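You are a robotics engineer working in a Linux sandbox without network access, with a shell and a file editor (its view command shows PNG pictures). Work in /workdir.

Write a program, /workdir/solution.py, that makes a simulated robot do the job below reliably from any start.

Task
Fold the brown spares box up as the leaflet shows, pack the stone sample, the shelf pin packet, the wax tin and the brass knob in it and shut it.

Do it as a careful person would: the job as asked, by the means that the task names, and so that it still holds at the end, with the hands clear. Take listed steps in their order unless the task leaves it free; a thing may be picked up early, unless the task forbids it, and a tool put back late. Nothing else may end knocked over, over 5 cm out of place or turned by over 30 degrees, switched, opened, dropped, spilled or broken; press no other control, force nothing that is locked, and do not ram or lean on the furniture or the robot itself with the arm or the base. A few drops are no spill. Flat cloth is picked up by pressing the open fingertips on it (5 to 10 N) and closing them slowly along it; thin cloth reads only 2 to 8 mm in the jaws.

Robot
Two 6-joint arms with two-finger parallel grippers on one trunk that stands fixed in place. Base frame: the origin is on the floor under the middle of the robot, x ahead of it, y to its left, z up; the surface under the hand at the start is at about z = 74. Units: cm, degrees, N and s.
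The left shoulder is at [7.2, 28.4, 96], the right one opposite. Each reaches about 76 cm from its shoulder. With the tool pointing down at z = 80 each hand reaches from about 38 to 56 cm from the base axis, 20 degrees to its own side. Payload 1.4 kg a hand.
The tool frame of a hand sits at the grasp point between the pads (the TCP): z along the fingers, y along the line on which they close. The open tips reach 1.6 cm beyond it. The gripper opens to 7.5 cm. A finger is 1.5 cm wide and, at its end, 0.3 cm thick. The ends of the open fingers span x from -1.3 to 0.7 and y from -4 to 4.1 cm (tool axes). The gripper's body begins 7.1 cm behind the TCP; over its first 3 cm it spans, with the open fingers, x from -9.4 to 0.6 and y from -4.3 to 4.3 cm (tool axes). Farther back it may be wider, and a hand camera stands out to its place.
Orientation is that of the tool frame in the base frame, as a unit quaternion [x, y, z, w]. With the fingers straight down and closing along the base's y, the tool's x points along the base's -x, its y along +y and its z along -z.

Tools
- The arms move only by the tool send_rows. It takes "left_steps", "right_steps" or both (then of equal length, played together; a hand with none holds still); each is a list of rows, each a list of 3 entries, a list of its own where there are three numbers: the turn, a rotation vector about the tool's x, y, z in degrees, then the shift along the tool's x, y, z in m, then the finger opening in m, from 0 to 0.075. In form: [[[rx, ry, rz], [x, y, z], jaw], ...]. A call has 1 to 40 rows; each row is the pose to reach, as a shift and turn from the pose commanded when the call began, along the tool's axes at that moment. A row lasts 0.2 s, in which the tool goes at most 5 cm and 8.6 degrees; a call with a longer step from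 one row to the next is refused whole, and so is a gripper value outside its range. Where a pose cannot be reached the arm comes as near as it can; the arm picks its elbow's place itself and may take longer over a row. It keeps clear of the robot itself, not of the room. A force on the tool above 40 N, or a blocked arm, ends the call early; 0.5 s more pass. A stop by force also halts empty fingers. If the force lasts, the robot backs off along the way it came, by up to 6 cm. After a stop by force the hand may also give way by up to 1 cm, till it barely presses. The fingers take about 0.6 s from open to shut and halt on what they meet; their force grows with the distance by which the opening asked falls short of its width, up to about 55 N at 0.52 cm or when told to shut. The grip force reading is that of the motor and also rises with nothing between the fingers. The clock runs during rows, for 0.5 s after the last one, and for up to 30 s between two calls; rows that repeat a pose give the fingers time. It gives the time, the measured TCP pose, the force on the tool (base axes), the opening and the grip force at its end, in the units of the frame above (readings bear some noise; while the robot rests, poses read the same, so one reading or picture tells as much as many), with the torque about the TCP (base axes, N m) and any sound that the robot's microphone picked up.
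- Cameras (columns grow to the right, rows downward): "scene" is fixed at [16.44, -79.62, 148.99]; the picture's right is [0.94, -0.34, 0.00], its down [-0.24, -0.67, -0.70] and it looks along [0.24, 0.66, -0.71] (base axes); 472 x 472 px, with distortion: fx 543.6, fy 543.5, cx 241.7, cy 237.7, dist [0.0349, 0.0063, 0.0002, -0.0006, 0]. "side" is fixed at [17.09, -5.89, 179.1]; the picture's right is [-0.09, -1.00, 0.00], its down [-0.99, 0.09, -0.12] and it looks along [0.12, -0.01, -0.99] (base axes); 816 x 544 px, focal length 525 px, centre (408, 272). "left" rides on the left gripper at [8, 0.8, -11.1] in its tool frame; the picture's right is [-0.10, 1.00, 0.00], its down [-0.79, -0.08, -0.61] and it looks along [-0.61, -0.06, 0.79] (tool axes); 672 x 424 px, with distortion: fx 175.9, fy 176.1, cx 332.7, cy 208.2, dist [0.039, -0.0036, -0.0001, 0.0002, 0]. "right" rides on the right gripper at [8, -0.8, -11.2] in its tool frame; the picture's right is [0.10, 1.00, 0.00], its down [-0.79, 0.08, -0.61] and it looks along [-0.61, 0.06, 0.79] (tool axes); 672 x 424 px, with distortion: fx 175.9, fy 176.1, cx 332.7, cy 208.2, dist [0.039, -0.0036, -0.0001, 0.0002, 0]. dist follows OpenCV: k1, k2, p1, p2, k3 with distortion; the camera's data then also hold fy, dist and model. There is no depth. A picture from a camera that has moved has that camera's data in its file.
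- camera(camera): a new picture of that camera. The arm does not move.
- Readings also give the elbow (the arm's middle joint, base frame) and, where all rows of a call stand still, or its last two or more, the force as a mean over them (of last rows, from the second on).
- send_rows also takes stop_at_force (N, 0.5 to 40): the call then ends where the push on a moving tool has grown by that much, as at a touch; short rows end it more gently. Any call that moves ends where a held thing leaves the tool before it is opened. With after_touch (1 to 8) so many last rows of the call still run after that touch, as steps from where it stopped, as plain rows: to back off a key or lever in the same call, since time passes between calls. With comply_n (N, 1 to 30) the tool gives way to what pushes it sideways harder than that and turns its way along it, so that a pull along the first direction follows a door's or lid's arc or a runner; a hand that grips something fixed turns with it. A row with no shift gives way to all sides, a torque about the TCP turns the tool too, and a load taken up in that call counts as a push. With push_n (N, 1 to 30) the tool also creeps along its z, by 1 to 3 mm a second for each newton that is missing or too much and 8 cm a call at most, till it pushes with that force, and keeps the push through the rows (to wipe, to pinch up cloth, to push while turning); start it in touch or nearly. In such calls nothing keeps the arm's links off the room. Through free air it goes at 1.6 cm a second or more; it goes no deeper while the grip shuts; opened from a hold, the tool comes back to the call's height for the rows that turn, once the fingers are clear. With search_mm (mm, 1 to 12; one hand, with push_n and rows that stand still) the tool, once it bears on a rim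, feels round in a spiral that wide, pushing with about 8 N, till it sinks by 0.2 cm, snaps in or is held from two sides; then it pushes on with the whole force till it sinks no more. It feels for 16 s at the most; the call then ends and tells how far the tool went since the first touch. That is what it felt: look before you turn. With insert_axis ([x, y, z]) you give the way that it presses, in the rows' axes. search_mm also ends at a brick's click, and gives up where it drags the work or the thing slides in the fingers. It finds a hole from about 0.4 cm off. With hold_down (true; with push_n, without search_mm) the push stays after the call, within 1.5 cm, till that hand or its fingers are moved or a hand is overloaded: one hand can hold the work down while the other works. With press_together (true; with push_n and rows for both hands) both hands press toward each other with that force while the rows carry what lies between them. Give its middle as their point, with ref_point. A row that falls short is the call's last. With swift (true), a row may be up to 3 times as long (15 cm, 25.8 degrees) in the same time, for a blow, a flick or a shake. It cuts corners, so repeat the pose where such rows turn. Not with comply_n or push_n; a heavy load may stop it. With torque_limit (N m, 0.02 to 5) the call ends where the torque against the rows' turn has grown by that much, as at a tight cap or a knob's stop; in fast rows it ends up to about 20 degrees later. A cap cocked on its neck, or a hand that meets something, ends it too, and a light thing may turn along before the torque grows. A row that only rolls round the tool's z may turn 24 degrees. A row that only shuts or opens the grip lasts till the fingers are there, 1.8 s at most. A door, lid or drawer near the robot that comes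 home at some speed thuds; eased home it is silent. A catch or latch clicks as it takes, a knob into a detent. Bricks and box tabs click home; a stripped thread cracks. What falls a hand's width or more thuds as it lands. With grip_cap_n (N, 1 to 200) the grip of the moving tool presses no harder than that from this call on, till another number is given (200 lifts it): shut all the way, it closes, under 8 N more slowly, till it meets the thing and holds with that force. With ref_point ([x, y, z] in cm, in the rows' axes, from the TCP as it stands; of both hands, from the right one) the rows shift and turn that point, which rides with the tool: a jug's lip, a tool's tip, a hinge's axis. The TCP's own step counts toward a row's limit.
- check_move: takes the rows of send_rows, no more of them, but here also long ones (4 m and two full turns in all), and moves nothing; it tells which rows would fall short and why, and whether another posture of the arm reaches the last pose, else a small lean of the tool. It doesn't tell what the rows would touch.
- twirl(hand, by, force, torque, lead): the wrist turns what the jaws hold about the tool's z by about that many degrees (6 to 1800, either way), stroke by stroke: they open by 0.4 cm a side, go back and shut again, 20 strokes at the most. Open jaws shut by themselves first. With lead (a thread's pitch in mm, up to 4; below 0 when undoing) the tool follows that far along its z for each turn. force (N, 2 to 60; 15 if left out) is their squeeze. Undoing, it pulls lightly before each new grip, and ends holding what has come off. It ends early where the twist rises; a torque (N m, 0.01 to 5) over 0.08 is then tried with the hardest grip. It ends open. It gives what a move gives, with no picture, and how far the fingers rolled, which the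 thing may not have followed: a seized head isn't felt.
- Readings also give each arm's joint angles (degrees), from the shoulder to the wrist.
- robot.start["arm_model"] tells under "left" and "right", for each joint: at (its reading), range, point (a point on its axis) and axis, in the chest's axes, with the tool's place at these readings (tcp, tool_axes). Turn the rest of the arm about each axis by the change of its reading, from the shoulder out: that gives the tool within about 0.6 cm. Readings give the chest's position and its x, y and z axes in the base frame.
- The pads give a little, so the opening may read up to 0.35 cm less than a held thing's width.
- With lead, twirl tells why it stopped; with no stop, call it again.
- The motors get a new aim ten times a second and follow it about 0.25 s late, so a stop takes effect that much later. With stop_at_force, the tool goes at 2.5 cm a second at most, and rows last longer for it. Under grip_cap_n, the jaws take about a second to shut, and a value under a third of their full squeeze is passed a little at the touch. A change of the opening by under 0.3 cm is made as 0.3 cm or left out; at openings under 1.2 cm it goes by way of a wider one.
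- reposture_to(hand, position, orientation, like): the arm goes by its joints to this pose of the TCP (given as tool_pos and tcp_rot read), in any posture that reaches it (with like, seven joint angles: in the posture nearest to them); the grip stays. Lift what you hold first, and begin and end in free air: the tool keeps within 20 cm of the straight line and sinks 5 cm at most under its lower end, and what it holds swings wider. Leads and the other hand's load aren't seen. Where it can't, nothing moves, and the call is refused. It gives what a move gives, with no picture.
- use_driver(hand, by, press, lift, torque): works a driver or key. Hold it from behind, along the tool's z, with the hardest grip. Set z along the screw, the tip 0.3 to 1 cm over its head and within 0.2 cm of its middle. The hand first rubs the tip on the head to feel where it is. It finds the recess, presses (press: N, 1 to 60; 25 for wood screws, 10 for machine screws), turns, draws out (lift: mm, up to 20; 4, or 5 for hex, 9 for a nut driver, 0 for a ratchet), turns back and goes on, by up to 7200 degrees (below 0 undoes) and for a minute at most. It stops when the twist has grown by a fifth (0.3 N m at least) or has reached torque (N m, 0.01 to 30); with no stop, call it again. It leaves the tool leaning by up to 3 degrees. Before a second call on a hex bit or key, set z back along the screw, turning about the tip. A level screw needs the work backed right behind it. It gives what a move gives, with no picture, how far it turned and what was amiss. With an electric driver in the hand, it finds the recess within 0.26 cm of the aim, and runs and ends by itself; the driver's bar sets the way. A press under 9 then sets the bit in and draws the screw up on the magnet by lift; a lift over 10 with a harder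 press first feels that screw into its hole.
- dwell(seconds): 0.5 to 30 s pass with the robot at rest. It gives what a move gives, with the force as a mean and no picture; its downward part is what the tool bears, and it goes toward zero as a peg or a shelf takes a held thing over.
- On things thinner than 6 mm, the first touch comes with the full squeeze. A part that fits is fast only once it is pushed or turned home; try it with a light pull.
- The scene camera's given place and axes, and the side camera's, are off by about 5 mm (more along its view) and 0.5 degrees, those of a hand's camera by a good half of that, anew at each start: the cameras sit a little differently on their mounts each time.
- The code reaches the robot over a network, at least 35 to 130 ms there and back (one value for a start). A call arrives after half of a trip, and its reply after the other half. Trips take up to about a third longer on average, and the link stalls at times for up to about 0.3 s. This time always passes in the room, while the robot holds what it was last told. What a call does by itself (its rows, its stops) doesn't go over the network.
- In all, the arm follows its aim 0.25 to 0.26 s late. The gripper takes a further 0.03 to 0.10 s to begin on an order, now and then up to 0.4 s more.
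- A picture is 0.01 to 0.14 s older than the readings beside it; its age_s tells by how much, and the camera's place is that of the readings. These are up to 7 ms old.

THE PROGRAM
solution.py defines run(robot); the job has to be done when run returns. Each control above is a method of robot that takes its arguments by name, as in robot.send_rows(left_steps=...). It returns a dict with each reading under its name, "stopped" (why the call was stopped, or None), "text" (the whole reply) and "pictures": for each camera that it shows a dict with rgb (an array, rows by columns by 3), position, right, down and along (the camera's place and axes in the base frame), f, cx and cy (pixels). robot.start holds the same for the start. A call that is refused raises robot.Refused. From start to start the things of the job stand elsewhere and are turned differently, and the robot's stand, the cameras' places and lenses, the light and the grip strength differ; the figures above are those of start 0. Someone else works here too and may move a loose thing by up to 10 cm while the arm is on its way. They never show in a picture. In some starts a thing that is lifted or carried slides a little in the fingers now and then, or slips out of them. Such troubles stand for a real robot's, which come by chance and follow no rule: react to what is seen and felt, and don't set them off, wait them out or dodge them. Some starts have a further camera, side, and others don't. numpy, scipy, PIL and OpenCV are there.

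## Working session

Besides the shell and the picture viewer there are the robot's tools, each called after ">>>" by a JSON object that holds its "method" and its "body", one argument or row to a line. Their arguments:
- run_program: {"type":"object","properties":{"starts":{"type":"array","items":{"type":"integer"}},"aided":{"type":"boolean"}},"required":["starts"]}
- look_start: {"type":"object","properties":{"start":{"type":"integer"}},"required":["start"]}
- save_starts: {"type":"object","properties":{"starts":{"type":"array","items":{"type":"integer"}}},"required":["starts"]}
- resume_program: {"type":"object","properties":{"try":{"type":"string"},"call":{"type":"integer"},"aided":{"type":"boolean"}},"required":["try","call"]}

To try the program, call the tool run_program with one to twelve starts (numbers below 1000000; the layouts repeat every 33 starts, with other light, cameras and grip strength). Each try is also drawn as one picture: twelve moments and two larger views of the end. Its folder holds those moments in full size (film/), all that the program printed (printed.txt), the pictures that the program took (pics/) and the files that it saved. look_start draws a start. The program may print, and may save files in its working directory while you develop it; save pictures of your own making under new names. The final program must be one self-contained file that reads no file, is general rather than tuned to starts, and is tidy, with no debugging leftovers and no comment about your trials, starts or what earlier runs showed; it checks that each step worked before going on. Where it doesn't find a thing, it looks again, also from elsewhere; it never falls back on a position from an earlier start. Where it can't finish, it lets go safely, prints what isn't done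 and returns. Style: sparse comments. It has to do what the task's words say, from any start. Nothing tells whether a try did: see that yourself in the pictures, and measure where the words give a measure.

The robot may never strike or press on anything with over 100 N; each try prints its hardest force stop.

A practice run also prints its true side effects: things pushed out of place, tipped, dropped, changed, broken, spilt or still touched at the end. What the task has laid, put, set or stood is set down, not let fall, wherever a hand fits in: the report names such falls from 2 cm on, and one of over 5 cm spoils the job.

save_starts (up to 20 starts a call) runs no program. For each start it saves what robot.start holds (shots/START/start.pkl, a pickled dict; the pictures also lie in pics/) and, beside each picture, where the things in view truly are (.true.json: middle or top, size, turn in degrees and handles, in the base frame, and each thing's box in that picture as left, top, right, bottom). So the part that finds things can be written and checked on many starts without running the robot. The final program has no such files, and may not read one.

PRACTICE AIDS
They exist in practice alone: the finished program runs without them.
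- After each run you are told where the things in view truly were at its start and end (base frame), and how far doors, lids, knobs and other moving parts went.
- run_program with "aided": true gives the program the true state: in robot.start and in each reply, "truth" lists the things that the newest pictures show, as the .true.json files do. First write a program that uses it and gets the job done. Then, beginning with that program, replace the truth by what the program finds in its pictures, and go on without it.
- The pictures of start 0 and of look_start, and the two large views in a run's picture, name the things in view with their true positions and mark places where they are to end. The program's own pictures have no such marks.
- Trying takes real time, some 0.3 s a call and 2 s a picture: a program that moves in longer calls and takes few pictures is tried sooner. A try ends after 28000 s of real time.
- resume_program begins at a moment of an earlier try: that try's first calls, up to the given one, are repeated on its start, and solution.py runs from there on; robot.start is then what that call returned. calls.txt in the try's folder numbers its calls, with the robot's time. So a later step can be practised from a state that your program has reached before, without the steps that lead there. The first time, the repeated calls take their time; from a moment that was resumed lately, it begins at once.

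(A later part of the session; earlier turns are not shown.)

```bash
cd /workdir; cat src/h_lid.py
```

```text
# ---------------------------------------------------------------- folding the back wall and the lid

LID_X = 6.87
LID_PLACE = flat(38.3, 0, 0)
UPRIGHT = frames({'back': 90})
AT_WING = (15, 25, 35), (-3, 14, 18)
FROM_AFAR = (45, 5, 80), (-1, 21, 9)
AT_FLAP = (45, 18, 70), (-6, 17, 10)
AT_LID = (25, 15, 70), (2, 17, 17)


def as_on(panel, **angles):
    """Carries poses that are meant for the upright lid along with one of its panels."""
    return frames(angles)[panel] @ inv(UPRIGHT[panel])


def lid_frame(cell):
    return cell.box @ as_on('lid', **cell.angles)


def tip_back(cell, attempt, hand):
    """Tips the box onto its back wall, which creases it and lifts the lid off the table."""
    other, G = OTHER[hand], side_grip(cell, hand, 3, 50, 88)

    def tipped(a, box=WORLD):
        return box @ shift(z=min(a / 25, 0.7)) @ about(ry(a), (6.95, 0, 0)) @ G, 0

    if not cell.reaches({hand: [(drawn_back(G, 8), 4), (G, 4)]}, cell.box):
        keep_in_place(cell, 0.5)
    if is_cramped(cell):
        hold_out(cell, other, side_grip(cell, other, -1), 40)
        take_card(cell, hand, G)
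        let_go(cell, other)
        go_home(cell, other)
    else:
        go_home(cell, other)
        take_card(cell, hand, G)
    start, cell.box = cell.box, flat(33, -4, 37)
    cell.move(hand, *[tipped(37 * k ** 0.7, blend(start, cell.box, k)) for k in sweep(0.1, 1, 0.1)],
              frame=WORLD, speed=1.5)
    cell.move(hand, *[tipped(a) for a in sweep(40, 92, 6.5)])
    cell.wait(4)
    cell.move(hand, *[tipped(a) for a in sweep(92, 35, 8)])
    cell.box = shift(4) @ cell.box
    cell.move(hand, *[tipped(a) for a in sweep(30, 2, 6)], hold=1)
    cell.move(hand, (cell.aim(hand), 3), hold=2)
    cell.move(hand, (raised(cell.aim(hand), 9), 3))
    cell.angles['back'] = 31


def start_back(cell):
    fold_till(cell, {'back': Crease(0, 60, 31, 20), 'lid': Crease(-8, 20, 3)}, tip_back, 'left',
              stops=[AT_LID, FROM_FRONT])


def raise_lid(cell, hand):
    """Pinches the lid across a wing, stands it up and draws the box square to the robot."""
    g = SIDE[hand]
    G = pinch((-sin(33), -g * cos(33), 0), (1, 0, 0), (18.7, g * 8.5, CARD / 2))

    def grip(slope):
        return frames({'back': slope - 5, 'lid': 5})['lid'] @ G

    slope = cell.angles['back'] + cell.angles['lid']
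    take_card(cell, hand, frames(cell.angles)['lid'] @ G, gap=5)
    cell.move(hand, *[(grip(a), 0) for a in sweep(slope + 5, 70, 7)], hold=1)
    cell.box = flat(34, 0, 0)
    cell.move(hand, (grip(90), 0), speed=1.5, spin=4, hold=1)
    cell.settle(hand)
    cell.box = flat(33.4, 0, 0)
    cell.angles.update(back=80, lid=9)


def top_grip(hand):
    return astride(hand, LID_X, 15.6, 0, y=5.5, roll=35)[0]


def check_lid(cell, hand, **more):
    """A look by the free hand while the other holds the lid."""
    return look(cell, {'back': Crease(68, 92), 'lid': Crease(-4, 24), **more}, [AT_WING, AT_LID], [hand])


def hand_over(cell, hand):
    """This hand takes the lid by its top, and the other lets go."""
    for tries_left in 2, 1, 0:
        P = inv(cell.box) @ lid_frame(cell) @ top_grip(hand)
        try:
            travel(cell, {hand: (drawn_back(P, 10), 4)})
            take_card(cell, hand, P)
            return let_go(cell, OTHER[hand], 3.5, 10)
        except Trouble:
            if not tries_left:
                raise
            let_go(cell, hand, 4, 10)
            check_lid(cell, hand)


def fold_wing(cell, hand):
    """Sweeps the wing round till it lies nearly flat on the lid, so that it springs back to square."""
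    g, name = SIDE[hand], hand + ' wing'

    def tip(a, r=3.1):
        return at(ry(-np.interp(a, (60, 150), (0, 20))) @ lean(hand, 45, 0, 90),
                  (LID_X - r * sin(a), g * (9.75 + r * cos(a)), 14), 0)

    for attempt in range(4):
        frame, rest = lid_frame(cell), cell.angles.get(name, 0)
        start = tip(rest - 35, 4)
        travel(cell, {hand: (drawn_back(start[0], 6), 0)}, frame)
        cell.move(hand, start, *[tip(a) for a in sweep(rest - 10, 182 + 4 * attempt, 15)], frame=frame, speed=1)
        cell.settle(hand, 0.7)
        cell.wait(4 + 2 * attempt)
        cell.relax(hand)
        cell.move(hand, *[tip(a) for a in (160, 130, 100, 70)], tip(60, 5), (drawn_back(tip(60, 5)[0], 5), 0),
                  frame=frame, speed=1.5)
        cell.angles[name] = 90
        if not check_lid(cell, hand, **{name: Crease(-10, 115, 93, 89)}):
            return
    raise Trouble(f'the {name} does not stay folded')


def take_front(cell, hand):
    take_card(cell, hand, astride(hand, -6.65, 2.8, 0, y=6, roll=35)[0], 30, 5, 0.9)


def crease_hinge(cell, hand):
    """With the lid held by its top and the box by its front, bends its hinge and brings it back."""
    G = top_grip(hand)

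    def grip(back, lid):
        return as_on('lid', back=back, lid=lid) @ G, 0

    cell.box = LID_PLACE
    cell.move(hand, grip(80, 9), speed=1.5, hold=1)
    cell.settle(hand)
    take_front(cell, OTHER[hand])
    cell.relax(hand)
    cell.move(hand, *[grip(90 - a, a) for a in sweep(10, 50, 6.5)])
    cell.wait(3)
    cell.move(hand, grip(50, 40), grip(60, 31), hold=1)
    cell.angles.update(back=60, lid=31)


def fold_flap(cell, hand):
    """Slides the fingers up the lid onto the flap and bends it, while the other hand still holds the box."""
    G = astride(hand, LID_X, 19.6, 0, y=3.5, roll=22)[0]

    def grip(back, lid, flap):
        return as_on('flap', back=back, lid=lid, flap=flap) @ G

    shut_on_card(cell, hand, (cell.aim(hand), 1.2), (grip(60, 31, 0), 1.2))
    cell.move(hand, *[(grip(60 - 25 * k, 31 - 13 * k, 120 * k), 0) for k in sweep(0.1, 1, 0.1)])
    cell.wait(3)
    cell.move(hand, *[(grip(35 + 7 * k, 18 + 7 * k, 120 - 50 * k), 0) for k in sweep(0.25, 1, 0.25)])
    let_go(cell, hand, 2.5, 6)
    let_go(cell, OTHER[hand])
    cell.angles.update(back=34, lid=26, flap=65)


def look_at_lid(cell):
    creases = {'back': Crease(20, 95), 'lid': Crease(0, 100), 'flap': Crease(-10, 120, 65, 45),
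               'left wing': Crease(60, 115), 'right wing': Crease(60, 115)}
    return look(cell, creases, [AT_LID, AT_WING])


def put_lid_up(cell):
    try:
        raise_lid(cell, 'left')
    except Trouble:
        withdraw(cell)
        look(cell, {'back': Crease(0, 80), 'lid': Crease(-8, 30)}, [AT_LID, FROM_FRONT])
        raise
    check_lid(cell, 'right')


def put_wing_in(cell, hand):
    hand_over(cell, OTHER[hand])
    fold_wing(cell, hand)


def put_flap_in(cell):
    crease_hinge(cell, 'left')
    fold_flap(cell, 'left')
    if look_at_lid(cell):
        raise Trouble('the flap does not stay folded')


# ---------------------------------------------------------------- packing and shutting

def is_packed(cell, name):
    where = cell.things[name]
    return where is not None and (abs(apply(inv(cell.box), where[:3, 3])[:2]) < (6, 9)).all()


def free_slot(cell, hand, name):
    """The place in the thing's row that is nearest to this hand and has room for thing and fingertips."""
    (width, length, _), (x, yaw) = THINGS[name].size, THINGS[name].slot
    half = np.array([width / 2 + 0.9, length / 2] if yaw else [length / 2, width / 2 + 0.9])
    taken = [apply(inv(cell.box) @ P, solid(other))[:, :2] for other, P in cell.things.items()
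             if other != name and is_packed(cell, other)]

    def room(y):
        return sum(min(0.6, np.maximum(c.min(0) - (x, y) - half, (x, y) - half - c.max(0)).max()) for c in taken)
    return x, max(SIDE[hand] * sweep(5.2, -5.2, 0.4), key=room), yaw


def pack(cell, name):
    if cell.things[name] is None:
        look_at_lid(cell)
        search(cell, [name])
        if is_packed(cell, name):
            return
    hand, G = pick(cell, name)
    x, y, yaw = free_slot(cell, hand, name)
    start, g, height = cell.things[name] @ G, SIDE[hand], G[2, 3] + CARD
    cell.things[name] = None

    def over(x, y, z, yaw=yaw):
        return cell.box @ pose(lean(hand, 0, 0, yaw), (x, y, height + z))

    beside = over(-3, g * 19, 2.8)
    halfway = pose(over(0, 0, 0, 20)[:3, :3], (raised(start, 2.8)[:3, 3] + beside[:3, 3]) / 2)
    carry(cell, hand, name, [raised(start, 2.8), halfway, beside], speed=2)
    carry(cell, hand, name, [over(-3, g * 17, 6.8), over(x - 1, y, 6.8), over(x, y, 3)], speed=2, hold=1)
    set_down(cell, hand, name, over(x, y, 0), 0.9, 6)
    cell.move(hand, (over(-2, (y + g * 5) / 2, 8), OPEN), frame=WORLD, hold=1)
    cell.things[name] = spot_near(cell, cell.views([hand]), name, cell.box, 10)
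    go_home(cell, hand)
    if not is_packed(cell, name):
        raise Trouble(f'the {name} is not seen in the box')


def square_up(cell):
    """Draws the open box back to its place by the front wall, if it has slid or turned."""
    x, y, _, _, _, yaw = difference(LID_PLACE, cell.box)
    if (not -1.2 < x < 1.5 or abs(y) > 3 or abs(yaw) > 6) and cell.angles['back'] < 60:
        hand = 'left' if yaw < 0 else 'right'
        take_front(cell, hand)
        slide_to(cell, hand, LID_PLACE)
        let_go(cell, hand)
        look_at_lid(cell)


def on_lid(hand, back, lid, spot, gap=0.45):
    """The shut fingertips on the outside of the lid."""
    p = apply(frames({'back': back, 'lid': lid})['lid'], (spot, SIDE[hand] * 4.5, -gap))
    return at(lean(hand, 45, -8, 90), p, 0)


def push_lid(cell, hand, *way):
    cell.move(hand, *way, speed=0.8, hold=1)
    if norm(cell.arms[hand].miss()) > 1.5:
        raise Trouble('the lid jams')


def tuck_flap(cell, hand, depth):
    """Guides the flap's edge in behind the front wall while the other hand pushes the half-shut lid down."""
    pusher = OTHER[hand]

    def tuck(x, z, pitch=30, y=-2):
        return astride(hand, x, z, 0, 0, pitch, y, 50)

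    cell.angles.update(back=90, lid=60)
    look(cell, {'lid': Crease(30, 80)}, [AT_FLAP], [hand])
    spot = np.clip(apply(inv(frames(cell.angles)['lid']), cell.tip(pusher))[0], 17.5, 24)
    push_lid(cell, pusher, on_lid(pusher, 90, 60, spot))
    cell.settle(pusher)
    x, _, z = apply(frames({**cell.angles, 'lid': 60})['flap'], (29.85, 0, 0))
    cell.move(hand, tuck(x - 1.5, 11, 20, 13), tuck(x - 1.5, z - 1.6, 20, 8), tuck(x - 1.3, z - 1.6, 25))
    for stop in (x, z - 1.6), ((x + depth) / 2, z / 2 + 2.3), (depth, 6.6):
        cell.arms[hand].trim(0.7, 1.2)
        cell.move(hand, tuck(*stop), speed=0.6)
    cell.settle(hand, 0.7, 1.2)
    cell.move_both({pusher: [on_lid(pusher, 90, a, spot) for a in (72, 77)],
                    hand: [tuck(depth, 6.6), tuck(depth - 0.2, 6.5)]}, speed=0.4, hold=1)
    cell.settle(pusher, 0.7, 1)
    cell.relax(hand)
    cell.move(hand, tuck(-7.8, 7.2), tuck(-8, 12, 15, 14))
    push_lid(cell, pusher, on_lid(pusher, 90, 84, spot))
    return spot


def bring_lid_down(cell, hand):
    """Pushes the lid over till it is half shut, has the flap tucked in, and presses the lid home."""
    rest = min(cell.angles['lid'], 42)
    low = np.interp(rest, (33, 42), (18.6, 16.5))
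    push_lid(cell, hand, on_lid(hand, 65, rest + 8, low), on_lid(hand, 78, rest + 13, low + 0.8),
             on_lid(hand, 90, rest + 17, low + 1.6), on_lid(hand, 90, 59, 20))
    for depth in -5.25, -4.95, -4.7:
        try:
            spot = tuck_flap(cell, OTHER[hand], depth)
            push_lid(cell, hand, on_lid(hand, 90, 95, spot))
            cell.wait(5)
            cell.relax(hand)
            return cell.move(hand, on_lid(hand, 90, 90, spot, 10))
        except Trouble as trouble:
            print(trouble)
            cell.relax(hand)
            cell.move(hand, on_lid(hand, 90, 59, 20), speed=0.8, hold=1)
    raise Trouble('the flap does not go in')


def shut_lid(cell, attempt, hand):
    """One hand comes in behind the lid and shuts it; if it can't, it lets the lid back gently."""
    def behind(y):
        x, _, z = apply(frames(cell.angles)['lid'], (25.35, 0, 0))
        return at(lean(hand, 45, 12, 90), (x + 2.4, SIDE[hand] * y, z - 1.6), 0)

    square_up(cell)
    travel(cell, {hand: behind(16), OTHER[hand]: astride(OTHER[hand], -8, 12, 0, 0, 15, 18, 50)})
    cell.move(hand, behind(5.5), speed=2)
    try:
        bring_lid_down(cell, hand)
    except Trouble:
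        cell.move(hand, *[on_lid(hand, back, 42, 20) for back in (85, 65, 45, 30)], speed=1)
        raise
    cell.wait(3)


def shut(cell):
    look_at_lid(cell)
    creases = {'back': Crease(20, 95, 88, 80), 'lid': Crease(10, 100, 93, 86), 'flap': Crease(0, 110, 87)}
    fold_till(cell, creases, shut_lid, 'left', stops=[FROM_AFAR, AT_LID, AT_WING])
```

```bash
cd /workdir; cat src/f_blank.py; sed -n 1,140p src/g_walls.py
```

```text
# ---------------------------------------------------------------- laying the blank out

MIDDLE = shift(6)
WORK_PLACE, LEAST_X = flat(39.2, 0, 0), 38.2


def survey(cell):
    """Finds the blank, the things and the free table, and learns the errors of the arms."""
    for hand in sorted(HANDS, key=lambda h: SIDE[h] * cell.arms[h].reading[1, 3]):
        cell.jump(hand, pose(DOWN, (30, SIDE[hand] * 20, 97)))
    shots = [cell.shoot('scene')] + tour(cell, SURVEY, WORLD) + [cell.shoot('scene')]
    views = [shot.view for shot in shots]

    def fit(box):
        total = 0
        for shot in shots:
            shot.view.camera = cell.camera_of(shot)
            good, due = align(shot.view, box, True)
            total += 2 * good - due
        return total
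    cell.box = max(blank_guesses(views), key=fit)
    cell.calibrate(shots)
    cell.limit = leaflet_foot(views, far_extent(cell.box, {}) - 1) - 0.9
    cell.place = flat(min(WORK_PLACE[0, 3], cell.limit - far_extent(WORLD, {})), 0, 0)
    cell.things = {name: find_thing(views, name) for name in THINGS}
    cell.table = table_map(views, TABLE_GRID) > 0.55
    for name, where in cell.things.items():
        if where is not None:
            cell.table |= norm(TABLE_GRID - where[:3, 3], axis=2) < radius(name) + 3


def is_in_place(cell, slack=1.0):
    x, y, _, _, _, yaw = difference(cell.place, cell.box) / slack
    return -0.6 < x < 1.5 and abs(y) < 2.5 and abs(yaw) < 3.5


def stroke(box, goal, limit, most):
    """Poses of the blank on its way toward the goal, turning by so much at the most."""
    swing = np.clip(wrap(yaw_of(goal) - yaw_of(box)), -most, most)
    a, b = (box @ MIDDLE)[:2, 3], (goal @ MIDDLE)[:2, 3]
    path = [flat(*a + k * (b - a), yaw_of(box) + k * swing) @ inv(MIDDLE) for k in np.linspace(0, 1, 9)]
    return [box] + [shift(min(0, limit - far_extent(P, {}))) @ P for P in path[1:]]


def clear_table(cell):
    """Sets aside what lies where the blank and the hands will go, or is awkward to reach."""
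    path = [cell.box]
    for _ in range(4):
        path += stroke(path[-1], cell.place, cell.limit, 56)
    swept = [placed(P, {}) for P in path]
    missing = [name for name, P in cell.things.items() if P is None]
    if missing:
        search(cell, missing)
    cell.move_both({hand: [home(hand, OPEN)] for hand in HANDS}, WORLD)
    for name in sorted(THINGS, key=lambda n: -abs(cell.things[n][1, 3])):
        p = cell.things[name][:2, 3]
        if not is_aside(p, radius(name), swept) or norm(abs(p) - (6, 30)) > 46:
            park(cell, name, swept)


def press_spots(path, least):
    """Pairs of spots on the blank, the widest first, that the hands may follow side by side along the path."""
    spots, panels = table_grid((-15, 28), (-13, 14), 2, -TABLE).reshape(-1, 3), placed(WORLD, {})
    for a in range(0, 360, 45):
        spots = spots[card_distance(panels, spots + (1.9 * cos(a), 1.9 * sin(a), 0)) < 0.3]
    tracks = np.array([apply(P, spots)[:, :2] for P in path])
    left, right = (np.flatnonzero(((tracks[..., 0] > 28) & (norm(tracks - (4, g * 26), axis=2) < 47)).all(0))
                   for g in SIDE.values())
    between = tracks[:, left, None] - tracks[:, None, right]
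    span = norm(between[0], axis=2) * (between[..., 1].min(0) > 13)
    pairs = sorted(np.argwhere(span > least), key=lambda ij: -span[tuple(ij)])
    return [{'left': spots[left[i]], 'right': spots[right[j]]} for i, j in pairs[:200:25]]


def bear_down(cell, ways, force):
    """Feels for the card with the fingertips, and presses on it with about this force."""
    arms = [cell.arms[hand] for hand in ways]
    for _ in range(8):
        short = [force - arm.force[2] if arm.miss()[2] + arm.offset[2] < -0.08 else force for arm in arms]
        if max(map(abs, short)) < 0.35 * force:
            return
        for arm, missing in zip(arms, short):
            arm.offset[2] = max(arm.offset[2] - missing / 45, -2)
        cell.move_both(ways, WORLD, hold=1)


def drag(cell, goal):
    """One stroke toward the goal with two fingertips pressed on the flat blank."""
    def ways(poses, *heights):
        return {hand: [at(lean(hand, 15), apply(P, spots[hand]) + (0, 0, z), 0) for P in poses for z in heights]
                for hand in HANDS}

    for most, least in (56, 26), (42, 26), (28, 24), (14, 20), (0, 13):
        path = stroke(cell.box, goal, cell.limit, most)
        for spots in press_spots(path, least):
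            if cell.reaches(ways(path[:1], 7, 0)) and cell.reaches(ways(path, -1)):
                break
        else:
            continue
        break
    else:
        raise Trouble('the flat box is out of reach')
    cell.move_both(ways(path[:1], 7, 1.5), WORLD, hold=2, grip_cap_n=200)
    cell.move_both(ways(path[:1], 0), WORLD, speed=0.7, hold=1)
    for part in path[:4], path[3:7], path[6:]:
        bear_down(cell, ways(part[:1], 0), 11)
        cell.move_both(ways(part, 0), WORLD, speed=1.2, hold=1)
    for arm in cell.arms.values():
        arm.offset[:2] = arm.miss()[:2].clip(-1.8, 1.8)
    with suppress(Unreachable):
        cell.move_both(ways(path[-1:], 0), WORLD, hold=1)
    cell.relax(*HANDS)
    cell.move_both(ways(path[-1:], 1, 5), WORLD)
    cell.box = path[-1]


def lay_out(cell):
    """Slides and turns the blank to the place where both hands can work on it."""
    for strokes in range(14):
        if is_in_place(cell, 2 if strokes < 9 else 3):
            return
        drag(cell, cell.place)
        ready(cell)
        locate(cell, cell.views(), {})
    raise Trouble('the flat box does not slide into place')


CLOSE_UPS = [((10, 0, 0), (-4, 12, 16)), ((45, -10, 0), (-2, 12, 8)), ((20, 10, 45), (0, 12, 10)),
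             ((15, 0, 90), (-4, 13, 8)), ((5, 10, 10), (4, 9, 9)), ((30, 0, -20), (-2, 9, 10))]


def close_look(cell):
    shots = tour(cell, CLOSE_UPS)
    ready(cell)
    cell.calibrate(shots + [cell.shoot('scene')])


# ---------------------------------------------------------------- folding the walls

SPRING_BACK = 0.58
EAR_IN = 76
# the range of angles to search, the angle that a fold should leave, and the least that will do
Crease = namedtuple('Crease', 'low high likely least', defaults=(None, -180))
FROM_SIDE = (35, 0, 90), (0, 14, 12)
FROM_FRONT = (10, 25, 0), (-4, 12, 12)


def measure(cell, creases, views):
    hoped = {name: crease.likely for name, crease in creases.items() if crease.likely is not None}
    locate(cell, views, {name: crease[:2] for name, crease in creases.items()}, {**cell.angles, **hoped})


def look(cell, creases, stops=(FROM_SIDE, FROM_FRONT), hands=HANDS):
    """Measures the box's pose and the creases. Gives those that are not folded far enough."""
    cell.relax(*hands)
    middle = flat(np.clip(cell.box[0, 3], 33, 43), np.clip(cell.box[1, 3], -6, 6), 0)
    views = [shot.view for shot in tour(cell, stops, middle, hands)] + cell.views(['scene'])
    try:
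        measure(cell, creases, views)
    except Trouble:
        measure(cell, creases, [shot.view for shot in tour(cell, SURVEY, WORLD, hands)] + cell.views(['scene']))
    return [name for name, crease in creases.items() if cell.angles[name] < crease.least]


def pinch(along, broad, p):
    """A fingertip pose at p, from the way the fingers point and the way their broad side goes."""
    z = np.array(along) / norm(along)
    y = np.cross(broad, z)
    y /= norm(y)
    return pose(np.c_[np.cross(y, z), y, z], p)


def drawn_back(P, distance):
    return P @ shift(z=-distance)


def astride(hand, x, z, jaw, finger=0, pitch=0, y=3, roll=18):
    """The jaws close along the box's X. (x, z) is their middle, or the tip of the near (-1) or far (1) finger."""
    middle = np.array([x, SIDE[hand] * y, z]) - finger * jaw / 2 * np.array([cos(pitch), 0, sin(pitch)])
    return at(ry(-pitch) @ lean(hand, roll, 0, 90), middle, jaw)


def shut_on_card(cell, hand, *way, force=200, most=0.45):
    cell.move(hand, *way, (way[-1][0], 0), speed=2, hold=3, grip_cap_n=force)
    if not 0.04 < cell.arms[hand].width < most:
        raise Trouble(f'the {hand} hand did not get hold of the card')


def outside(cell, hand, P, distance):
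    """A pose within reach that is drawn back from P in the plane of the card."""
    poses = [drawn_back(P @ pose(ry(a)), d) for d in (distance, distance - 2) for a in (0, -12, 12)]
    return next((Q for Q in poses if cell.reaches({hand: [(Q, None)]}, cell.box)), poses[0])


def take_card(cell, hand, P, force=200, gap=4, most=0.45):
    """Comes in along the fingers and pinches the card at P."""
    travel(cell, {hand: (outside(cell, hand, P, 8), gap)})
    shut_on_card(cell, hand, (P, gap), force=force, most=most)


def let_go(cell, hand, gap=3, distance=8):
    P = cell.aim(hand)
    cell.move(hand, (P, gap), hold=1)
    cell.relax(hand)
    cell.move(hand, (outside(cell, hand, P, distance), gap), grip_cap_n=200)


def side_grip(cell, hand, x, pitch=0, angle=88):
    g, name = SIDE[hand], hand + ' side'
    return frames({name: angle})[name] @ pinch((sin(pitch), -g * cos(pitch), 0), (1, 0, 0), (x, g * 12.6, CARD / 2))


def tipped_forward(angle, pivot=-6.95):
    return shift(angle / 8, 0, min(angle / 25, 1)) @ about(ry(-angle), (pivot, 0, 0))


def slide_to(cell, hand, place):
    """Moves the box, which this hand holds, along the table."""
    P, cell.box = cell.aim(hand), place
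    cell.move(hand, (P, 0), speed=1, spin=3, hold=1)
    cell.settle(hand)


def keep_in_place(cell, slack):
    """Brings the box to its place if it is not there."""
    if cell.angles.get('right side', 0) < 60:
        lay_out(cell)
    elif not is_in_place(cell, slack):
        take_card(cell, 'right', side_grip(cell, 'right', 0, 0, 86))
        slide_to(cell, 'right', cell.place)
        let_go(cell, 'right')
        look(cell, {})


def is_cramped(cell):
    """Whether the leaflet keeps the flat box too near the robot for work at its front."""
    return cell.place[0, 3] < LEAST_X


def hold_out(cell, hand, G, force):
    """Holds the box by a side. A cramped box is carried out, so that its lid leans on the leaflet."""
    take_card(cell, hand, G, 40 if is_cramped(cell) else force)
    if is_cramped(cell):
        pivot = -6.95 if min(cell.angles[h + ' front ear'] for h in HANDS) > 60 else -12.6
        way = [(tipped_forward(a, pivot) @ G, 0) for a in sweep(0, 24, 6)]
        cell.move(hand, *way)
        cell.box = WORK_PLACE
        cell.move(hand, *way[::-1], speed=1, spin=3, hold=1)
        cell.settle(hand)


def put_back(cell, hand):
    if is_cramped(cell):
        slide_to(cell, hand, cell.place)
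    let_go(cell, hand)


def fold_side(cell, attempt, hand):
    """Levers the side's edge off the table with one finger, then pushes the side over till it stays upright."""
    g, other, R = SIDE[hand], OTHER[hand], lean(hand, 55)
    rest = cell.angles.get(hand + ' side', 0)

    def tip(y, z):
        return at(R, (0, g * y, z) - R[:, 1] * g * 2, 4)

    def arc(r, start, end):
        return [tip(10.1 + r * cos(a), r * sin(a)) for a in sweep(start, end, 8)]

    def press(z):
        return at(lean(other, 15), (0, -g * 3, z), 0)

    keep_in_place(cell, 2)
    cell.move_both({hand: [tip(17, 8), tip(17, 4)], other: [press(10), press(1.2)]}, hold=1, grip_cap_n=200)
    cell.move(other, press(-0.3), speed=0.7, hold=1)
    bear_down(cell, {other: [(cell.arms[other].aim, 0)]}, 18)
```

```bash
cd /workdir; sed -n 140,331p src/g_walls.py; cat S.sh; cat dev/harness.py 2>/dev/null | head -120; ls dev | tr '\n' ' '
```

```text
    bear_down(cell, {other: [(cell.arms[other].aim, 0)]}, 18)
    cell.move(hand, tip(16.2, 1.2))
    cell.move(hand, tip(16.2, -0.8), speed=0.7, hold=1)
    table = -0.8 - cell.arms[hand].miss()[2]
    if rest < 15:
        low, deep = table - 0.35, (0, 0.15, -0.15, 0.3, 0)[attempt]
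        cell.move(hand, tip(16, low), tip(14.85 - deep, low), tip(14.25 - deep, low + 0.55), *arc(4.25 - deep, 8, 32),
                  *arc(4.5, 40, 80), tip(16.5, 5), speed=0.8)
    fold = 156 + (min(2 * attempt + 88 - rest, 12) if rest > 70 else 0)
    cell.move(hand, tip(16.5, table + 0.25), tip(14, table + 0.25), speed=1)
    cell.move(hand, *arc(4, 15, fold), hold=1)
    cell.wait(6)
    cell.move(hand, *arc(4, 130, 60), tip(16, 9))
    cell.relax(other)
    cell.move(other, press(11))


def fold_ear(cell, hand, end, fold):
    """Pinches the ear and turns it about its crease."""
    g, name, e = SIDE[hand], f'{hand} {end} ear', 1 if end == 'back' else -1
    rest = cell.angles[name]

    def grip(a):
        G = pinch((e * sin(slant), -g * cos(slant), 0), (e, 0, 0), (e * 9.4, g * 13.3, CARD / 2))
        return frames({hand + ' side': 86, name: a})[name] @ G

    for slant, least in ((0, 28), (8, 33), (8, 38), (15, 44)) if end == 'front' else ((4, rest), (9, rest)):
        start = max(rest, least)
        around = pose(grip(start)[:3, :3], grip(rest)[:3, 3])
        above = [(drawn_back(grip(90 if end == 'front' else start), 7), 7), (drawn_back(around, 6), 7)]
        if cell.reaches({hand: above + [(shift(-0.1) @ around, 7), (grip(start), 3)]}, cell.box):
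            break
    cell.move(hand, *above)
    while fold > 134 and not cell.reaches({hand: [(grip(a), 0) for a in sweep(start, fold + 0.5, 20)]}, cell.box):
        fold -= 2
    shut_on_card(cell, hand, (around, 7), (grip(start), 3), force=20)
    cell.move(hand, *[(grip(a), 0) for a in sweep(start, fold, 6.5)], spin=7)
    cell.wait(5)
    cell.move(hand, *[(grip(a), 0) for a in sweep(fold, SPRING_BACK * fold, 6.5)], spin=7)
    let_go(cell, hand, 2.5)


def fold_ears(cell, attempt, hand, ends):
    other = OTHER[hand]
    keep_in_place(cell, 0.5 if attempt else 1)
    ends = [end for end in ends if cell.angles[f'{hand} {end} ear'] < EAR_IN]
    (hold_out if 'front' in ends else take_card)(cell, other, side_grip(cell, other, -1, 0, 84), 20)
    for end in ends:
        fold_ear(cell, hand, end, 146 + 2 * min(attempt, 2))
    cell.move(hand, (shift(0, SIDE[hand] * 6, 1) @ cell.aim(hand), None))
    cell.move(other, (side_grip(cell, other, -1, 0, 96), 0), hold=2)
    put_back(cell, other)


def tip_forward(cell, attempt, hand):
    """Tips the box onto its front, which creases the front wall and lifts its edge off the table."""
    G, most = side_grip(cell, hand, 0, -12, 86), 55 + 4 * min(attempt, 3)

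    def tipped(a, box):
        return blend(box, WORK_PLACE, ramp(a, 10, 35)) @ tipped_forward(a) @ G, 0

    take_card(cell, hand, G)
    cell.move(hand, *[tipped(a, cell.box) for a in sweep(5, most, 5)], frame=WORLD)
    cell.wait(4)
    cell.box = cell.place
    cell.move(hand, *[tipped(a, cell.box) for a in sweep(most - 5, 3, 5)], frame=WORLD)
    let_go(cell, hand)


def hold_down(cell, hand):
    """Holds the box by a side, pressing it on the table."""
    G = side_grip(cell, hand, 2.8, 0, 89)
    hold_out(cell, hand, G, 40)
    cell.move(hand, (drawn_back(G, -0.5), 0))


def crease_top(cell, attempt, hand):
    """Pinches the inner wall and bends it over the front wall till it keeps a square fold."""
    def near(x, z, jaw=7.4, pitch=0):
        return astride(hand, x, z, jaw, -1, pitch, 0, 33)

    def bent(front, tilt, wall=5.25):
        return near(-6.95 - wall * cos(front) + 2.6 * sin(tilt), 0.1 + wall * sin(front) + 2.6 * cos(tilt), 0, -tilt)

    keep_in_place(cell, 0.5 if attempt else 1)
    front, top = cell.angles['front'], cell.angles.get('top', 0)
    hold_down(cell, OTHER[hand])
    travel(cell, {hand: astride(hand, -8, 13, 7.4, 0, 0, 10, 33)})
    if top < 30:
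        ways = [[near(-18.3, z, 7.4, pitch) for z in (9, 2.3)] for pitch in (0, -4, -8, -12)]
        cell.move(hand, *next((way for way in ways if cell.reaches({hand: way}, cell.box)), ways[0]))
        cell.move(hand, *[near(-6.95 - 10.6 * cos(a), 10.7 * sin(a) - np.interp(a, (20, 62), (1.4, 2.7)))
                          for a in range(22, 95, 8)], speed=1.5)
        cell.move(hand, near(-6.6, 7.95, 0), jaw_speed=1, hold=2, grip_cap_n=200)
        cell.move(hand, *[bent(*a, 4.8) for a in ((100, 15), (100, 30), (80, 34))], speed=1)
    else:
        take_card(cell, hand, bent(front, front + top - 90)[0], gap=5)
    cell.move(hand, bent(55, 40, 4.9), bent(30, 47, 4.9), bent(8, 53, 5), bent(-8, 55, 5), speed=1, hold=1)
    cell.wait(5)
    cell.move(hand, bent(20, 50), bent(40, 50), bent(56, 50), bent(34, 33), speed=1)
    let_go(cell, hand)
    put_back(cell, OTHER[hand])


def roll_inner(cell, hand):
    """One finger stands the front wall up, the other rolls the inner wall down behind the ears."""
    arm = cell.arms[hand]

    def near(x, z, jaw=7.4, pitch=0):
        return astride(hand, x, z, jaw, -1, pitch)

    cell.move(hand, near(-13.4, 10.5), near(-13.4, 1.3), grip_cap_n=30)
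    cell.move(hand, *[near(-7.05 - 5.3 * cos(a), max(1.3, 5.3 * sin(a) - 1.2)) for a in range(30, 88, 8)], speed=1)
    for stop in ((-7.3, 4.3, 7.4, 38), (-7.3, 4.3, 7.4, 38), (-7.4, 4.2, 4.6, 38), (-7.3, 4, 4.4, 18),
                 (-7.2, 3.6, 4.2, 4), (-7.1, 2.8, 3.5), (-7.05, 2.2, 2.7), (-7.05, 1.8, 1.6)):
        arm.trim(0.7, 1.6)
        cell.move(hand, near(*stop), speed=1, jaw_speed=0.5)
        if arm.width > stop[2] + 0.7:
            raise Trouble('the inner wall jams')


def latch_inner(cell, attempt, hand):
    """Squeezes the doubled wall and drags its inner side down till both tabs click into the floor."""
    keep_in_place(cell, 1)
    hold_down(cell, OTHER[hand])
    travel(cell, {hand: astride(hand, -10, 13, 7.4, y=12)})
    if cell.angles['front'] < 80:
        cell.clicks = 0
        roll_inner(cell, hand)
    else:
        cell.move(hand, astride(hand, -6.3, 9, 4), astride(hand, -6.3, 2.5, 4))
    for y, force in (3, 12), (3, 17), (5.5, 14), (2, 22):
        if cell.clicks >= 2:
            break

        def wall(z, jaw):
            return astride(hand, -6.65, z, jaw, y=y)
        cell.relax(hand)
        cell.move(hand, wall(1.7, 2.4), wall(0.6, 2.4), speed=1, jaw_speed=1, hold=1)
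        cell.move(hand, wall(0.8, 1.4), wall(1.4, 0.6), wall(1.9, 0), speed=0.3, hold=3, grip_cap_n=25)
        cell.move(hand, wall(1.9, 0), hold=2, grip_cap_n=force)
        cell.move(hand, wall(0, 0), speed=0.3, hold=1)
        cell.move(hand, wall(0.6, 0), wall(0.6, 2.4))
    let_go(cell, hand, 3, 9)
    put_back(cell, OTHER[hand])


def fold_till(cell, creases, action, *arguments, stops=(FROM_SIDE, FROM_FRONT), done=lambda: True):
    """Tries a fold, with a look after each try."""
    for attempt in range(5):
        try:
            action(cell, attempt, *arguments)
        except Trouble as trouble:
            print(trouble)
            withdraw(cell)
            with suppress(Trouble):
                measure(cell, creases, cell.views())
        short = look(cell, creases, stops)
        if not short and done():
            return
    raise Trouble(f'the {(short or list(creases))[0]} does not stay folded')


def put_side_up(cell, hand):
    creases = {hand + ' side': Crease(0, 110, 87, 82), hand + ' front ear': Crease(-40, 5),
               hand + ' back ear': Crease(-40, 5)}
    fold_till(cell, creases, fold_side, hand)


def put_ears_in(cell, hand, ends=('back', 'front')):
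    creases = {f'{hand} {end} ear': Crease(-40, 110, 85, EAR_IN) for end in ends}
    fold_till(cell, {**creases, 'left side': Crease(70, 100), 'right side': Crease(70, 100)}, fold_ears, hand, ends)


def put_back_ears_in(cell):
    """A cramped box needs both back ears in before its lid can be lifted."""
    for hand in HANDS if is_cramped(cell) else ():
        put_ears_in(cell, hand, ['back'])


def start_front(cell):
    fold_till(cell, {'front': Crease(0, 50, 24, 16), 'right side': Crease(70, 100)}, tip_forward, 'right')


def start_inner(cell):
    fold_till(cell, {'front': Crease(5, 60, 25), 'top': Crease(0, 120, 82, 70)}, crease_top, 'left')


def put_front_up(cell):
    creases = {'front': Crease(10, 100, 90, 84), 'top': Crease(60, 110, 90), 'inner': Crease(-10, 110, 90)}
    fold_till(cell, creases, latch_inner, 'left', done=lambda: cell.clicks >= 2)
    cell.angles.update(top=90, inner=90)
#!/bin/sh
# S.sh 'args': stub solution calling the harness
/workdir/dev/mk.sh
cat > /workdir/solution.py <<X
import sys
sys.path.insert(0,'/workdir/dev')
import harness
$2
def run(robot): harness.run(robot,$1)
X
# dev harness: logs against the truth, saves shots and states, resumes
import sys,pickle,glob,time,traceback,inspect,numpy as np,os
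sys.path.insert(0,'/workdir/dev')
import job
from tools import *
from scipy.spatial import cKDTree
LABELS='survey clear lay close sideR sideL room earsL earsR tip crease roll back up wingL wingR flap stone pin wax brass shut'.split()
LOG=None; PROXY=[]
def log(*a):
    print(*a,file=LOG,flush=True)
class Proxy:
    def __init__(s,r): s.r=r; s.n=0; s.truth={}; s.shown={}; s.t=0; s.start=r.start; s.Refused=r.Refused; s.take(r.start,False); s.pic=None
    def take(s,r,say=True):
        for t in r.get('truth') or []: s.truth[t['name'].replace('brown spares box ','')]=t
        s.t=r.get('t',s.t)
        if say:
            for l in r.get('text','').split('\n'):
                if 'out of reach' in l or l and not l.startswith(('left','right','chest','t:','taken','stopped: N','picture','stops so far','hardest press')): log('   >>',l[:230])
        if r.get('pictures'): s.pic=r['pictures']
        return r
    def __getattr__(s,k):
        f=getattr(s.r,k)
        def g(*a,**kw): s.n+=1; return s.take(f(*a,**kw))
        return g
def where():
    for f in inspect.stack(0)[2:]:
        if f.filename.endswith(('job.py','exp.py')) and f.function not in ('move','carry','settle','reaches','move_both','go','views','shoot','<listcomp>','<dictcomp>','<lambda>','locate','tour','look','measure','travel','press','take_card','let_go','shut_on_card'): return f'{f.function}:{f.lineno}'
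    return '?'
def true_str(c,every=False):
    T=c.robot.truth
    if 'brown spares box' not in T: return ''
    t=T['brown spares box']; A=true_angles(T); old=c.robot.shown
    ch=[n for n in A if (abs(A[n])>2 if every else abs(A[n]-old.get(n,0))>=2)]
    c.robot.shown={**old,**{n:A[n] for n in ch}}
    return f"| {t['centre'][0]},{t['centre'][1]},{wrap(t['yaw']+90):.0f}"+(f" t{t['tilt']}" if t['tilt'] else '')+' '+fmt(A,ch)
def v1(v): return ','.join(f'{x:.1f}' for x in v)
def pts(P,jaw):
    import arm as old
    return apply(P,old.grip_pts(round(jaw*2)/2)[0])
def patch():
    C=job.Cell; mb=C.move_both; sh=C.shoot; pl=C.plan; wt=C.wait
    def plan(c,ways,*a):
        rows=pl(c,ways,*a); gap=99; low=99
        if a[1]==10: return rows
        for r in rows[::2]+rows[-1:]:
            P={h:(r[h][0],r[h][2]) if h in r else (c.arms[h].aim,c.arms[h].jaw) for h in HANDS}
            W={h:pts(*P[h]) for h in HANDS}; gap=min(gap,cKDTree(W['left']).query(W['right'])[0].min()); low=min(low,*[W[h][:,2].min()-74 for h in r])
        if gap<2.5: log('   NEAR',where(),round(gap,1))
        if low<-1.3: log('   TABLE',where(),round(low,1))
        return rows
    def move_both(c,ways,*a,**k):
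        try: mb(c,ways,*a,**k)
        finally:
            R=c.box[:3,:3].T
            if not any(f.function=='tour' for f in inspect.stack(0)[:3]):
                log(f'{c.robot.n} {where()}',*[f"{h[0].upper()} {v1(c.tip(h))} e{v1(-R@c.arms[h].miss())} w{c.arms[h].width:.2f} F{(R@c.arms[h].force).round().astype(int)}" for h in ways],true_str(c))
    def wait(c,s): wt(c,s); log(f'{c.robot.n} wait {s}',true_str(c))
    def shoot(c,cam):
        s=sh(c,cam); R=c.robot; s.view.n=R.n
        pickle.dump(dict(p=R.pic[cam],cam=cam,shot=s._replace(view=None),camera=s.view.camera,white=s.view.white,arms=c.arms,box=c.box,angles=c.angles,truth=dict(R.truth),where=where()),open(f'p{R.n:03d}.pkl','wb'))
        return s
    C.plan=plan; C.move_both=move_both; C.shoot=shoot; C.wait=wait
    job.print=lambda *a:log('TROUBLE',*a)
    lo=job.locate
    def locate(c,*a,**k):
        r=lo(c,*a,**k); compare(c,where(),list(a[1]),r); return r
    job.locate=locate
    ft=job.find_thing
    def find_thing(v,n,*a):
        r=ft(v,n,*a); t=PROXY[0].truth.get(n) if PROXY else None
        log('   THING',n.split()[-1],None if r is None else f'{v1(r[:2,3])},{yaw_of(r):.0f}',*([] if t is None or r is None else ['err',v1(r[:2,3]-t['centre'][:2]),0 if THINGS[n].round else round(wrap(yaw_of(r)-t['yaw']-90,180))]))
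        return r
    job.find_thing=find_thing
def compare(c,tag,names=(),sup=None):
    T=c.robot.truth; s=f'{c.robot.n} SEEN {tag} {v1(c.box[:2,3])},{yaw_of(c.box):.1f}'
    A={}
    if 'brown spares box' in T:
        D=inv(true_box(T))@c.box; A=true_angles(T); s+=f' err {v1(D[:2,3])},{yaw_of(D):.1f}'
    if isinstance(sup,dict): g=sum(sup.values()); s+=f' sup {g[0]:.0f}/{g[1]:.0f}'
    log(s,*[f"{short(n)}:{c.angles[n]:.0f}[{A.get(n,np.nan):.0f}]"+(f"({sup[n][0]:.0f}/{sup[n][1]:.0f})" if isinstance(sup,dict) else '') for n in names])
def save(c,name):
    pickle.dump(dict({k:v for k,v in c.__dict__.items() if k not in('robot','shots')},_n=c.robot.n,_truth=c.robot.truth),open(name+'.st','wb'))
    log(f'STATE {name} call {c.robot.n} t {c.robot.t:.0f}',true_str(c,True))
def load(R,run,name):
    if isinstance(run,int): run=f'{run:03d}'
    k=os.path.basename(os.getcwd()).split('_')[1]
    fs=glob.glob(f'/workdir/runs/{run}_{k}/{name}.st') or glob.glob(f'/workdir/runs/{run}*/{name}.st')
    d=pickle.load(open(fs[0],'rb')); c=job.Cell.__new__(job.Cell); R.n=d.pop('_n'); R.truth={**d.pop('_truth'),**R.truth}; c.__dict__.update(d); c.robot=R
    return c
def run(robot,first=None,last=None,resume=None,exp=None):
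    global LOG
    LOG=open('log.txt','w'); patch(); R=Proxy(robot); PROXY.append(R); t0=time.time()
    c=load(R,*resume) if resume else job.Cell(R)
    names=LABELS
    i0=names.index(first) if first else (names.index(resume[1])+1 if resume and resume[1] in names else 0); i1=names.index(last)+1 if last else len(names)
    try:
        for n,s in list(zip(names,job.STEPS))[i0:i1] if last or not exp else []:
            job.carry_out(c,s); compare(c,n); save(c,n)
        if exp: exp(c); save(c,'exp')
    except Exception as e:
        log(' <- '.join(f'{f.name}:{f.lineno}' for f in traceback.extract_tb(e.__traceback__)[:0:-1]),repr(e)); print('FAILED',repr(e)[:60]); save(c,'fail')
        try: c.views()
        except Exception: pass
    log(f'END t {R.t:.0f} real {time.time()-t0:.0f} calls {R.n}')
__pycache__ aid.py arm.py base.py cam.py cams.pkl dry.py dry2.py e1.py e2.py e3.py ed.py exp.py exp_lid.py fake.py flatfit.py harness.py job.py job_061.py job_062.py job_063.py kin.py map2.pkl mk.sh model.py o1.txt o2.txt src_062 steps.py t1.py t10.py t11.py t12.py t13.py t14.py t15.py t16.py t17.py t18.py t19.py t2.py t20.py t21.py t22.py t23.py t24.py t25.py t26.py t27.py t28.py t3.py t4.py t5.py t6.py t7.py t8.py t9.py tools.py truths.py vw.py 
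```

```bash
cd /workdir/dev; cat t28.py; ls ../runs | tail -30; grep -n "THING\|TROUBLE\|STATE" ../runs/063_start51/log.txt | tail -50
```

```text
from harness import *
from PIL import Image
def view_of(f):
    d=pickle.load(open(f,'rb')); hidden=[job.BEAM]
    for h,a in d['arms'].items():
        g,l=a.silhouette(); hidden+=g if h==d['cam'] else g+l
    return job.View(d['p'],d['camera'],hidden,d['white']),d
if __name__=='__main__':
    ims=[]
    for n in sys.argv[3:]:
        v,d=view_of(f'../runs/{sys.argv[1]}/p{int(n):03d}.pkl'); name=[k for k in THINGS if sys.argv[2] in k][0]
        K=np.array([[v.f[0],0,v.centre[0]],[0,v.f[1],v.centre[1]],[0,0,1]]); rgb=cv2.undistort(d['p']['rgb'],K,np.array(d['p']['dist'],float)).copy()
        rgb[v.known==0]=rgb[v.known==0]//2+np.array([0,0,110],np.uint8)
        like=job.likeness(v,name)*v.known; m=np.dstack([like*255]*3).astype(np.uint8)
        ims.append(cv2.resize(np.hstack([rgb,m]),None,fx=.7,fy=.7))
    Image.fromarray(np.vstack(ims)).save('../v/a.png')
061_start0
061_start10
061_start11
061_start12
061_start24
061_start4
061_start6
061_start7
061_start8
061_start9
062_start0
062_start14
062_start15
062_start16
062_start17
062_start18
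062_start20
062_start21
063_start37
063_start51
063_start55
063_start56
063_start58
063_start59
063_start60
063_start61
063_start62
063_start63
063_start64
063_start65
1:   THING sample 22.9,33.2,84 err 0.4,-0.4 2
2:   THING packet 28.4,25.1,95 err 0.5,-0.0 -1
3:   THING tin 53.6,-25.8,-2 err 0.1,-0.4 0
4:   THING knob 22.6,-30.0,-8 err -0.0,-0.2 0
6:STATE survey call 16 t 12 | 35.2,3.1,23 
9:   THING tin 53.6,-25.8,12 err 0.1,-0.4 0
11:   THING tin 53.6,-25.6,13 err 0.1,-0.2 0
19:   THING tin 38.1,-30.1,25 err -0.1,-0.4 0
22:   THING packet 28.6,25.1,96 err 0.7,-0.0 0
24:   THING packet 28.6,25.1,97 err 0.7,-0.0 1
32:   THING packet 37.9,30.3,90 err 0.7,0.0 0
35:STATE clear call 43 t 64 | 35.2,3.1,23 
50:STATE lay call 58 t 84 | 37.3,1.5,7 
53:STATE close call 78 t 108 | 37.3,1.5,7 
66:STATE sideR call 95 t 151 | 37.3,1.5,7 RFE:-12 RS:88 RBE:-12
81:STATE sideL call 114 t 192 | 37.4,0.9,7 RFE:-12 LBE:-8 LS:86 RS:88 LFE:-8 RBE:-12
122:STATE room call 171 t 308 | 37.8,0.0,0 RFE:-12 LBE:85 LS:86 RS:86 LFE:-8 RBE:85
143:STATE earsL call 196 t 364 | 37.9,0.8,-1 RFE:-12 LBE:85 LS:86 RS:88 LFE:85 RBE:85
164:STATE earsR call 221 t 419 | 37.6,0.0,1 RFE:85 LBE:85 LS:87 RS:86 LFE:84 RBE:85
174:STATE tip call 235 t 447 | 37.7,0.3,0 RFE:84 LBE:85 LS:86 RS:85 front:21 LFE:83 RBE:85
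199:STATE crease call 262 t 501 | 38.1,0.6,0 RFE:86 LBE:85 LS:84 RS:87 front:24 top:81 LFE:85 RBE:85
232:STATE roll call 297 t 558 | 38.0,0.7,-3 RFE:90 LBE:85 LS:89 RS:89 front:90 top:88 inner:91 LFE:90 RBE:85
252:STATE back call 321 t 608 | 36.4,-3.6,37 RFE:90 LBE:85 LS:89 RS:89 front:90 top:88 inner:91 LFE:90 back:32 RBE:85
260:STATE up call 331 t 627 | 33.3,0.2,1 RFE:90 LBE:89 LS:89 RS:89 front:90 top:88 inner:91 LFE:90 back:81 lid:8 RBE:89
273:STATE wingL call 346 t 656 | 33.9,0.3,-1 RFE:90 LBE:89 LS:89 RS:89 front:90 top:88 inner:91 LW:96 LFE:90 back:81 lid:9 RBE:89
286:STATE wingR call 361 t 686 | 34.8,0.2,0 RFE:90 LBE:89 LS:89 RS:89 front:90 top:88 inner:91 LW:96 LFE:90 back:82 lid:9 RBE:89 RW:96
304:STATE flap call 383 t 726 | 38.2,0.0,0 RFE:90 LBE:86 LS:89 RS:89 front:90 top:89 inner:90 LW:96 LFE:90 back:39 lid:20 RBE:86 flap:66 RW:96
307:   THING sample 22.8,33.4,83 err 0.2,-0.2 1
310:   THING sample 22.9,33.4,83 err 0.4,-0.2 1
312:   THING sample 22.1,33.4,150 err -0.4,-0.2 68
315:   THING sample 15.9,42.0,90 err -6.6,8.4 8
317:TROUBLE pack the stone sample: the stone sample is out of reach
323:TROUBLE pack the stone sample: the stone sample is out of reach
329:TROUBLE pack the stone sample: the stone sample is out of reach
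335:TROUBLE pack the stone sample: the stone sample is out of reach
341:TROUBLE pack the stone sample: the stone sample is out of reach
347:TROUBLE pack the stone sample: the stone sample is out of reach
353:TROUBLE pack the stone sample: the stone sample is out of reach
359:STATE fail call 443 t 832 | 38.2,0.0,0 RFE:90 LBE:86 LS:89 RS:89 front:90 top:89 inner:90 LW:96 LFE:90 back:39 lid:20 RBE:86 flap:66 RW:96
```

```bash
cd /workdir/dev; ls ../runs/063_start51/p3[89]*.pkl; python3 t28.py 063_start51 stone 389 391 394; sed -n 304,318p ../runs/063_start51/log.txt
```

```text
../runs/063_start51/p381.pkl
../runs/063_start51/p382.pkl
../runs/063_start51/p383.pkl
../runs/063_start51/p386.pkl
../runs/063_start51/p389.pkl
../runs/063_start51/p391.pkl
../runs/063_start51/p394.pkl
STATE flap call 383 t 726 | 38.2,0.0,0 RFE:90 LBE:86 LS:89 RS:89 front:90 top:89 inner:90 LW:96 LFE:90 back:39 lid:20 RBE:86 flap:66 RW:96
384 go_home:1033 R -4.2,-24.7,15.0 e0.0,-0.0,-0.0 w7.51 F[-3  0 -1] | 38.2,0.0,0 
385 pick:1082 L -16.5,33.2,9.9 e-0.4,-0.2,-0.1 w7.51 F[-2 -1  0] | 38.2,0.0,0 
   THING sample 22.8,33.4,83 err 0.2,-0.2 1
387 pick:1102 L -16.2,33.2,9.0 e-0.2,-0.2,0.0 w7.51 F[0 0 1] | 38.2,0.0,0 
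388 pick:1082 L -16.3,33.3,10.2 e-0.1,-0.1,0.1 w7.51 F[-2 -1  0] | 38.2,0.0,0 
   THING sample 22.9,33.4,83 err 0.4,-0.2 1
390 pick:1092 L -16.1,33.5,3.9 e-0.0,0.1,-0.2 w7.51 F[0 0 2] | 38.2,0.0,0 
   THING sample 22.1,33.4,150 err -0.4,-0.2 68
392 pick:1102 L -15.7,33.5,9.1 e0.4,0.1,0.1 w7.51 F[ 0  0 -1] | 38.2,0.0,0 
393 pick:1082 L -16.7,33.4,9.4 e0.1,-0.1,-0.1 w7.51 F[2 1 0] | 38.2,0.0,0 
   THING sample 15.9,42.0,90 err -6.6,8.4 8
395 pick:1102 L -16.9,33.5,8.8 e-0.1,-0.1,-0.2 w7.51 F[ 0 -2  0] | 38.2,0.0,0 
TROUBLE pack the stone sample: the stone sample is out of reach
396 release:1979 R -4.6,-25.0,15.0 e-0.1,-0.2,-0.0 w7.51 F[-3  0  0] | 38.2,0.0,0 
```

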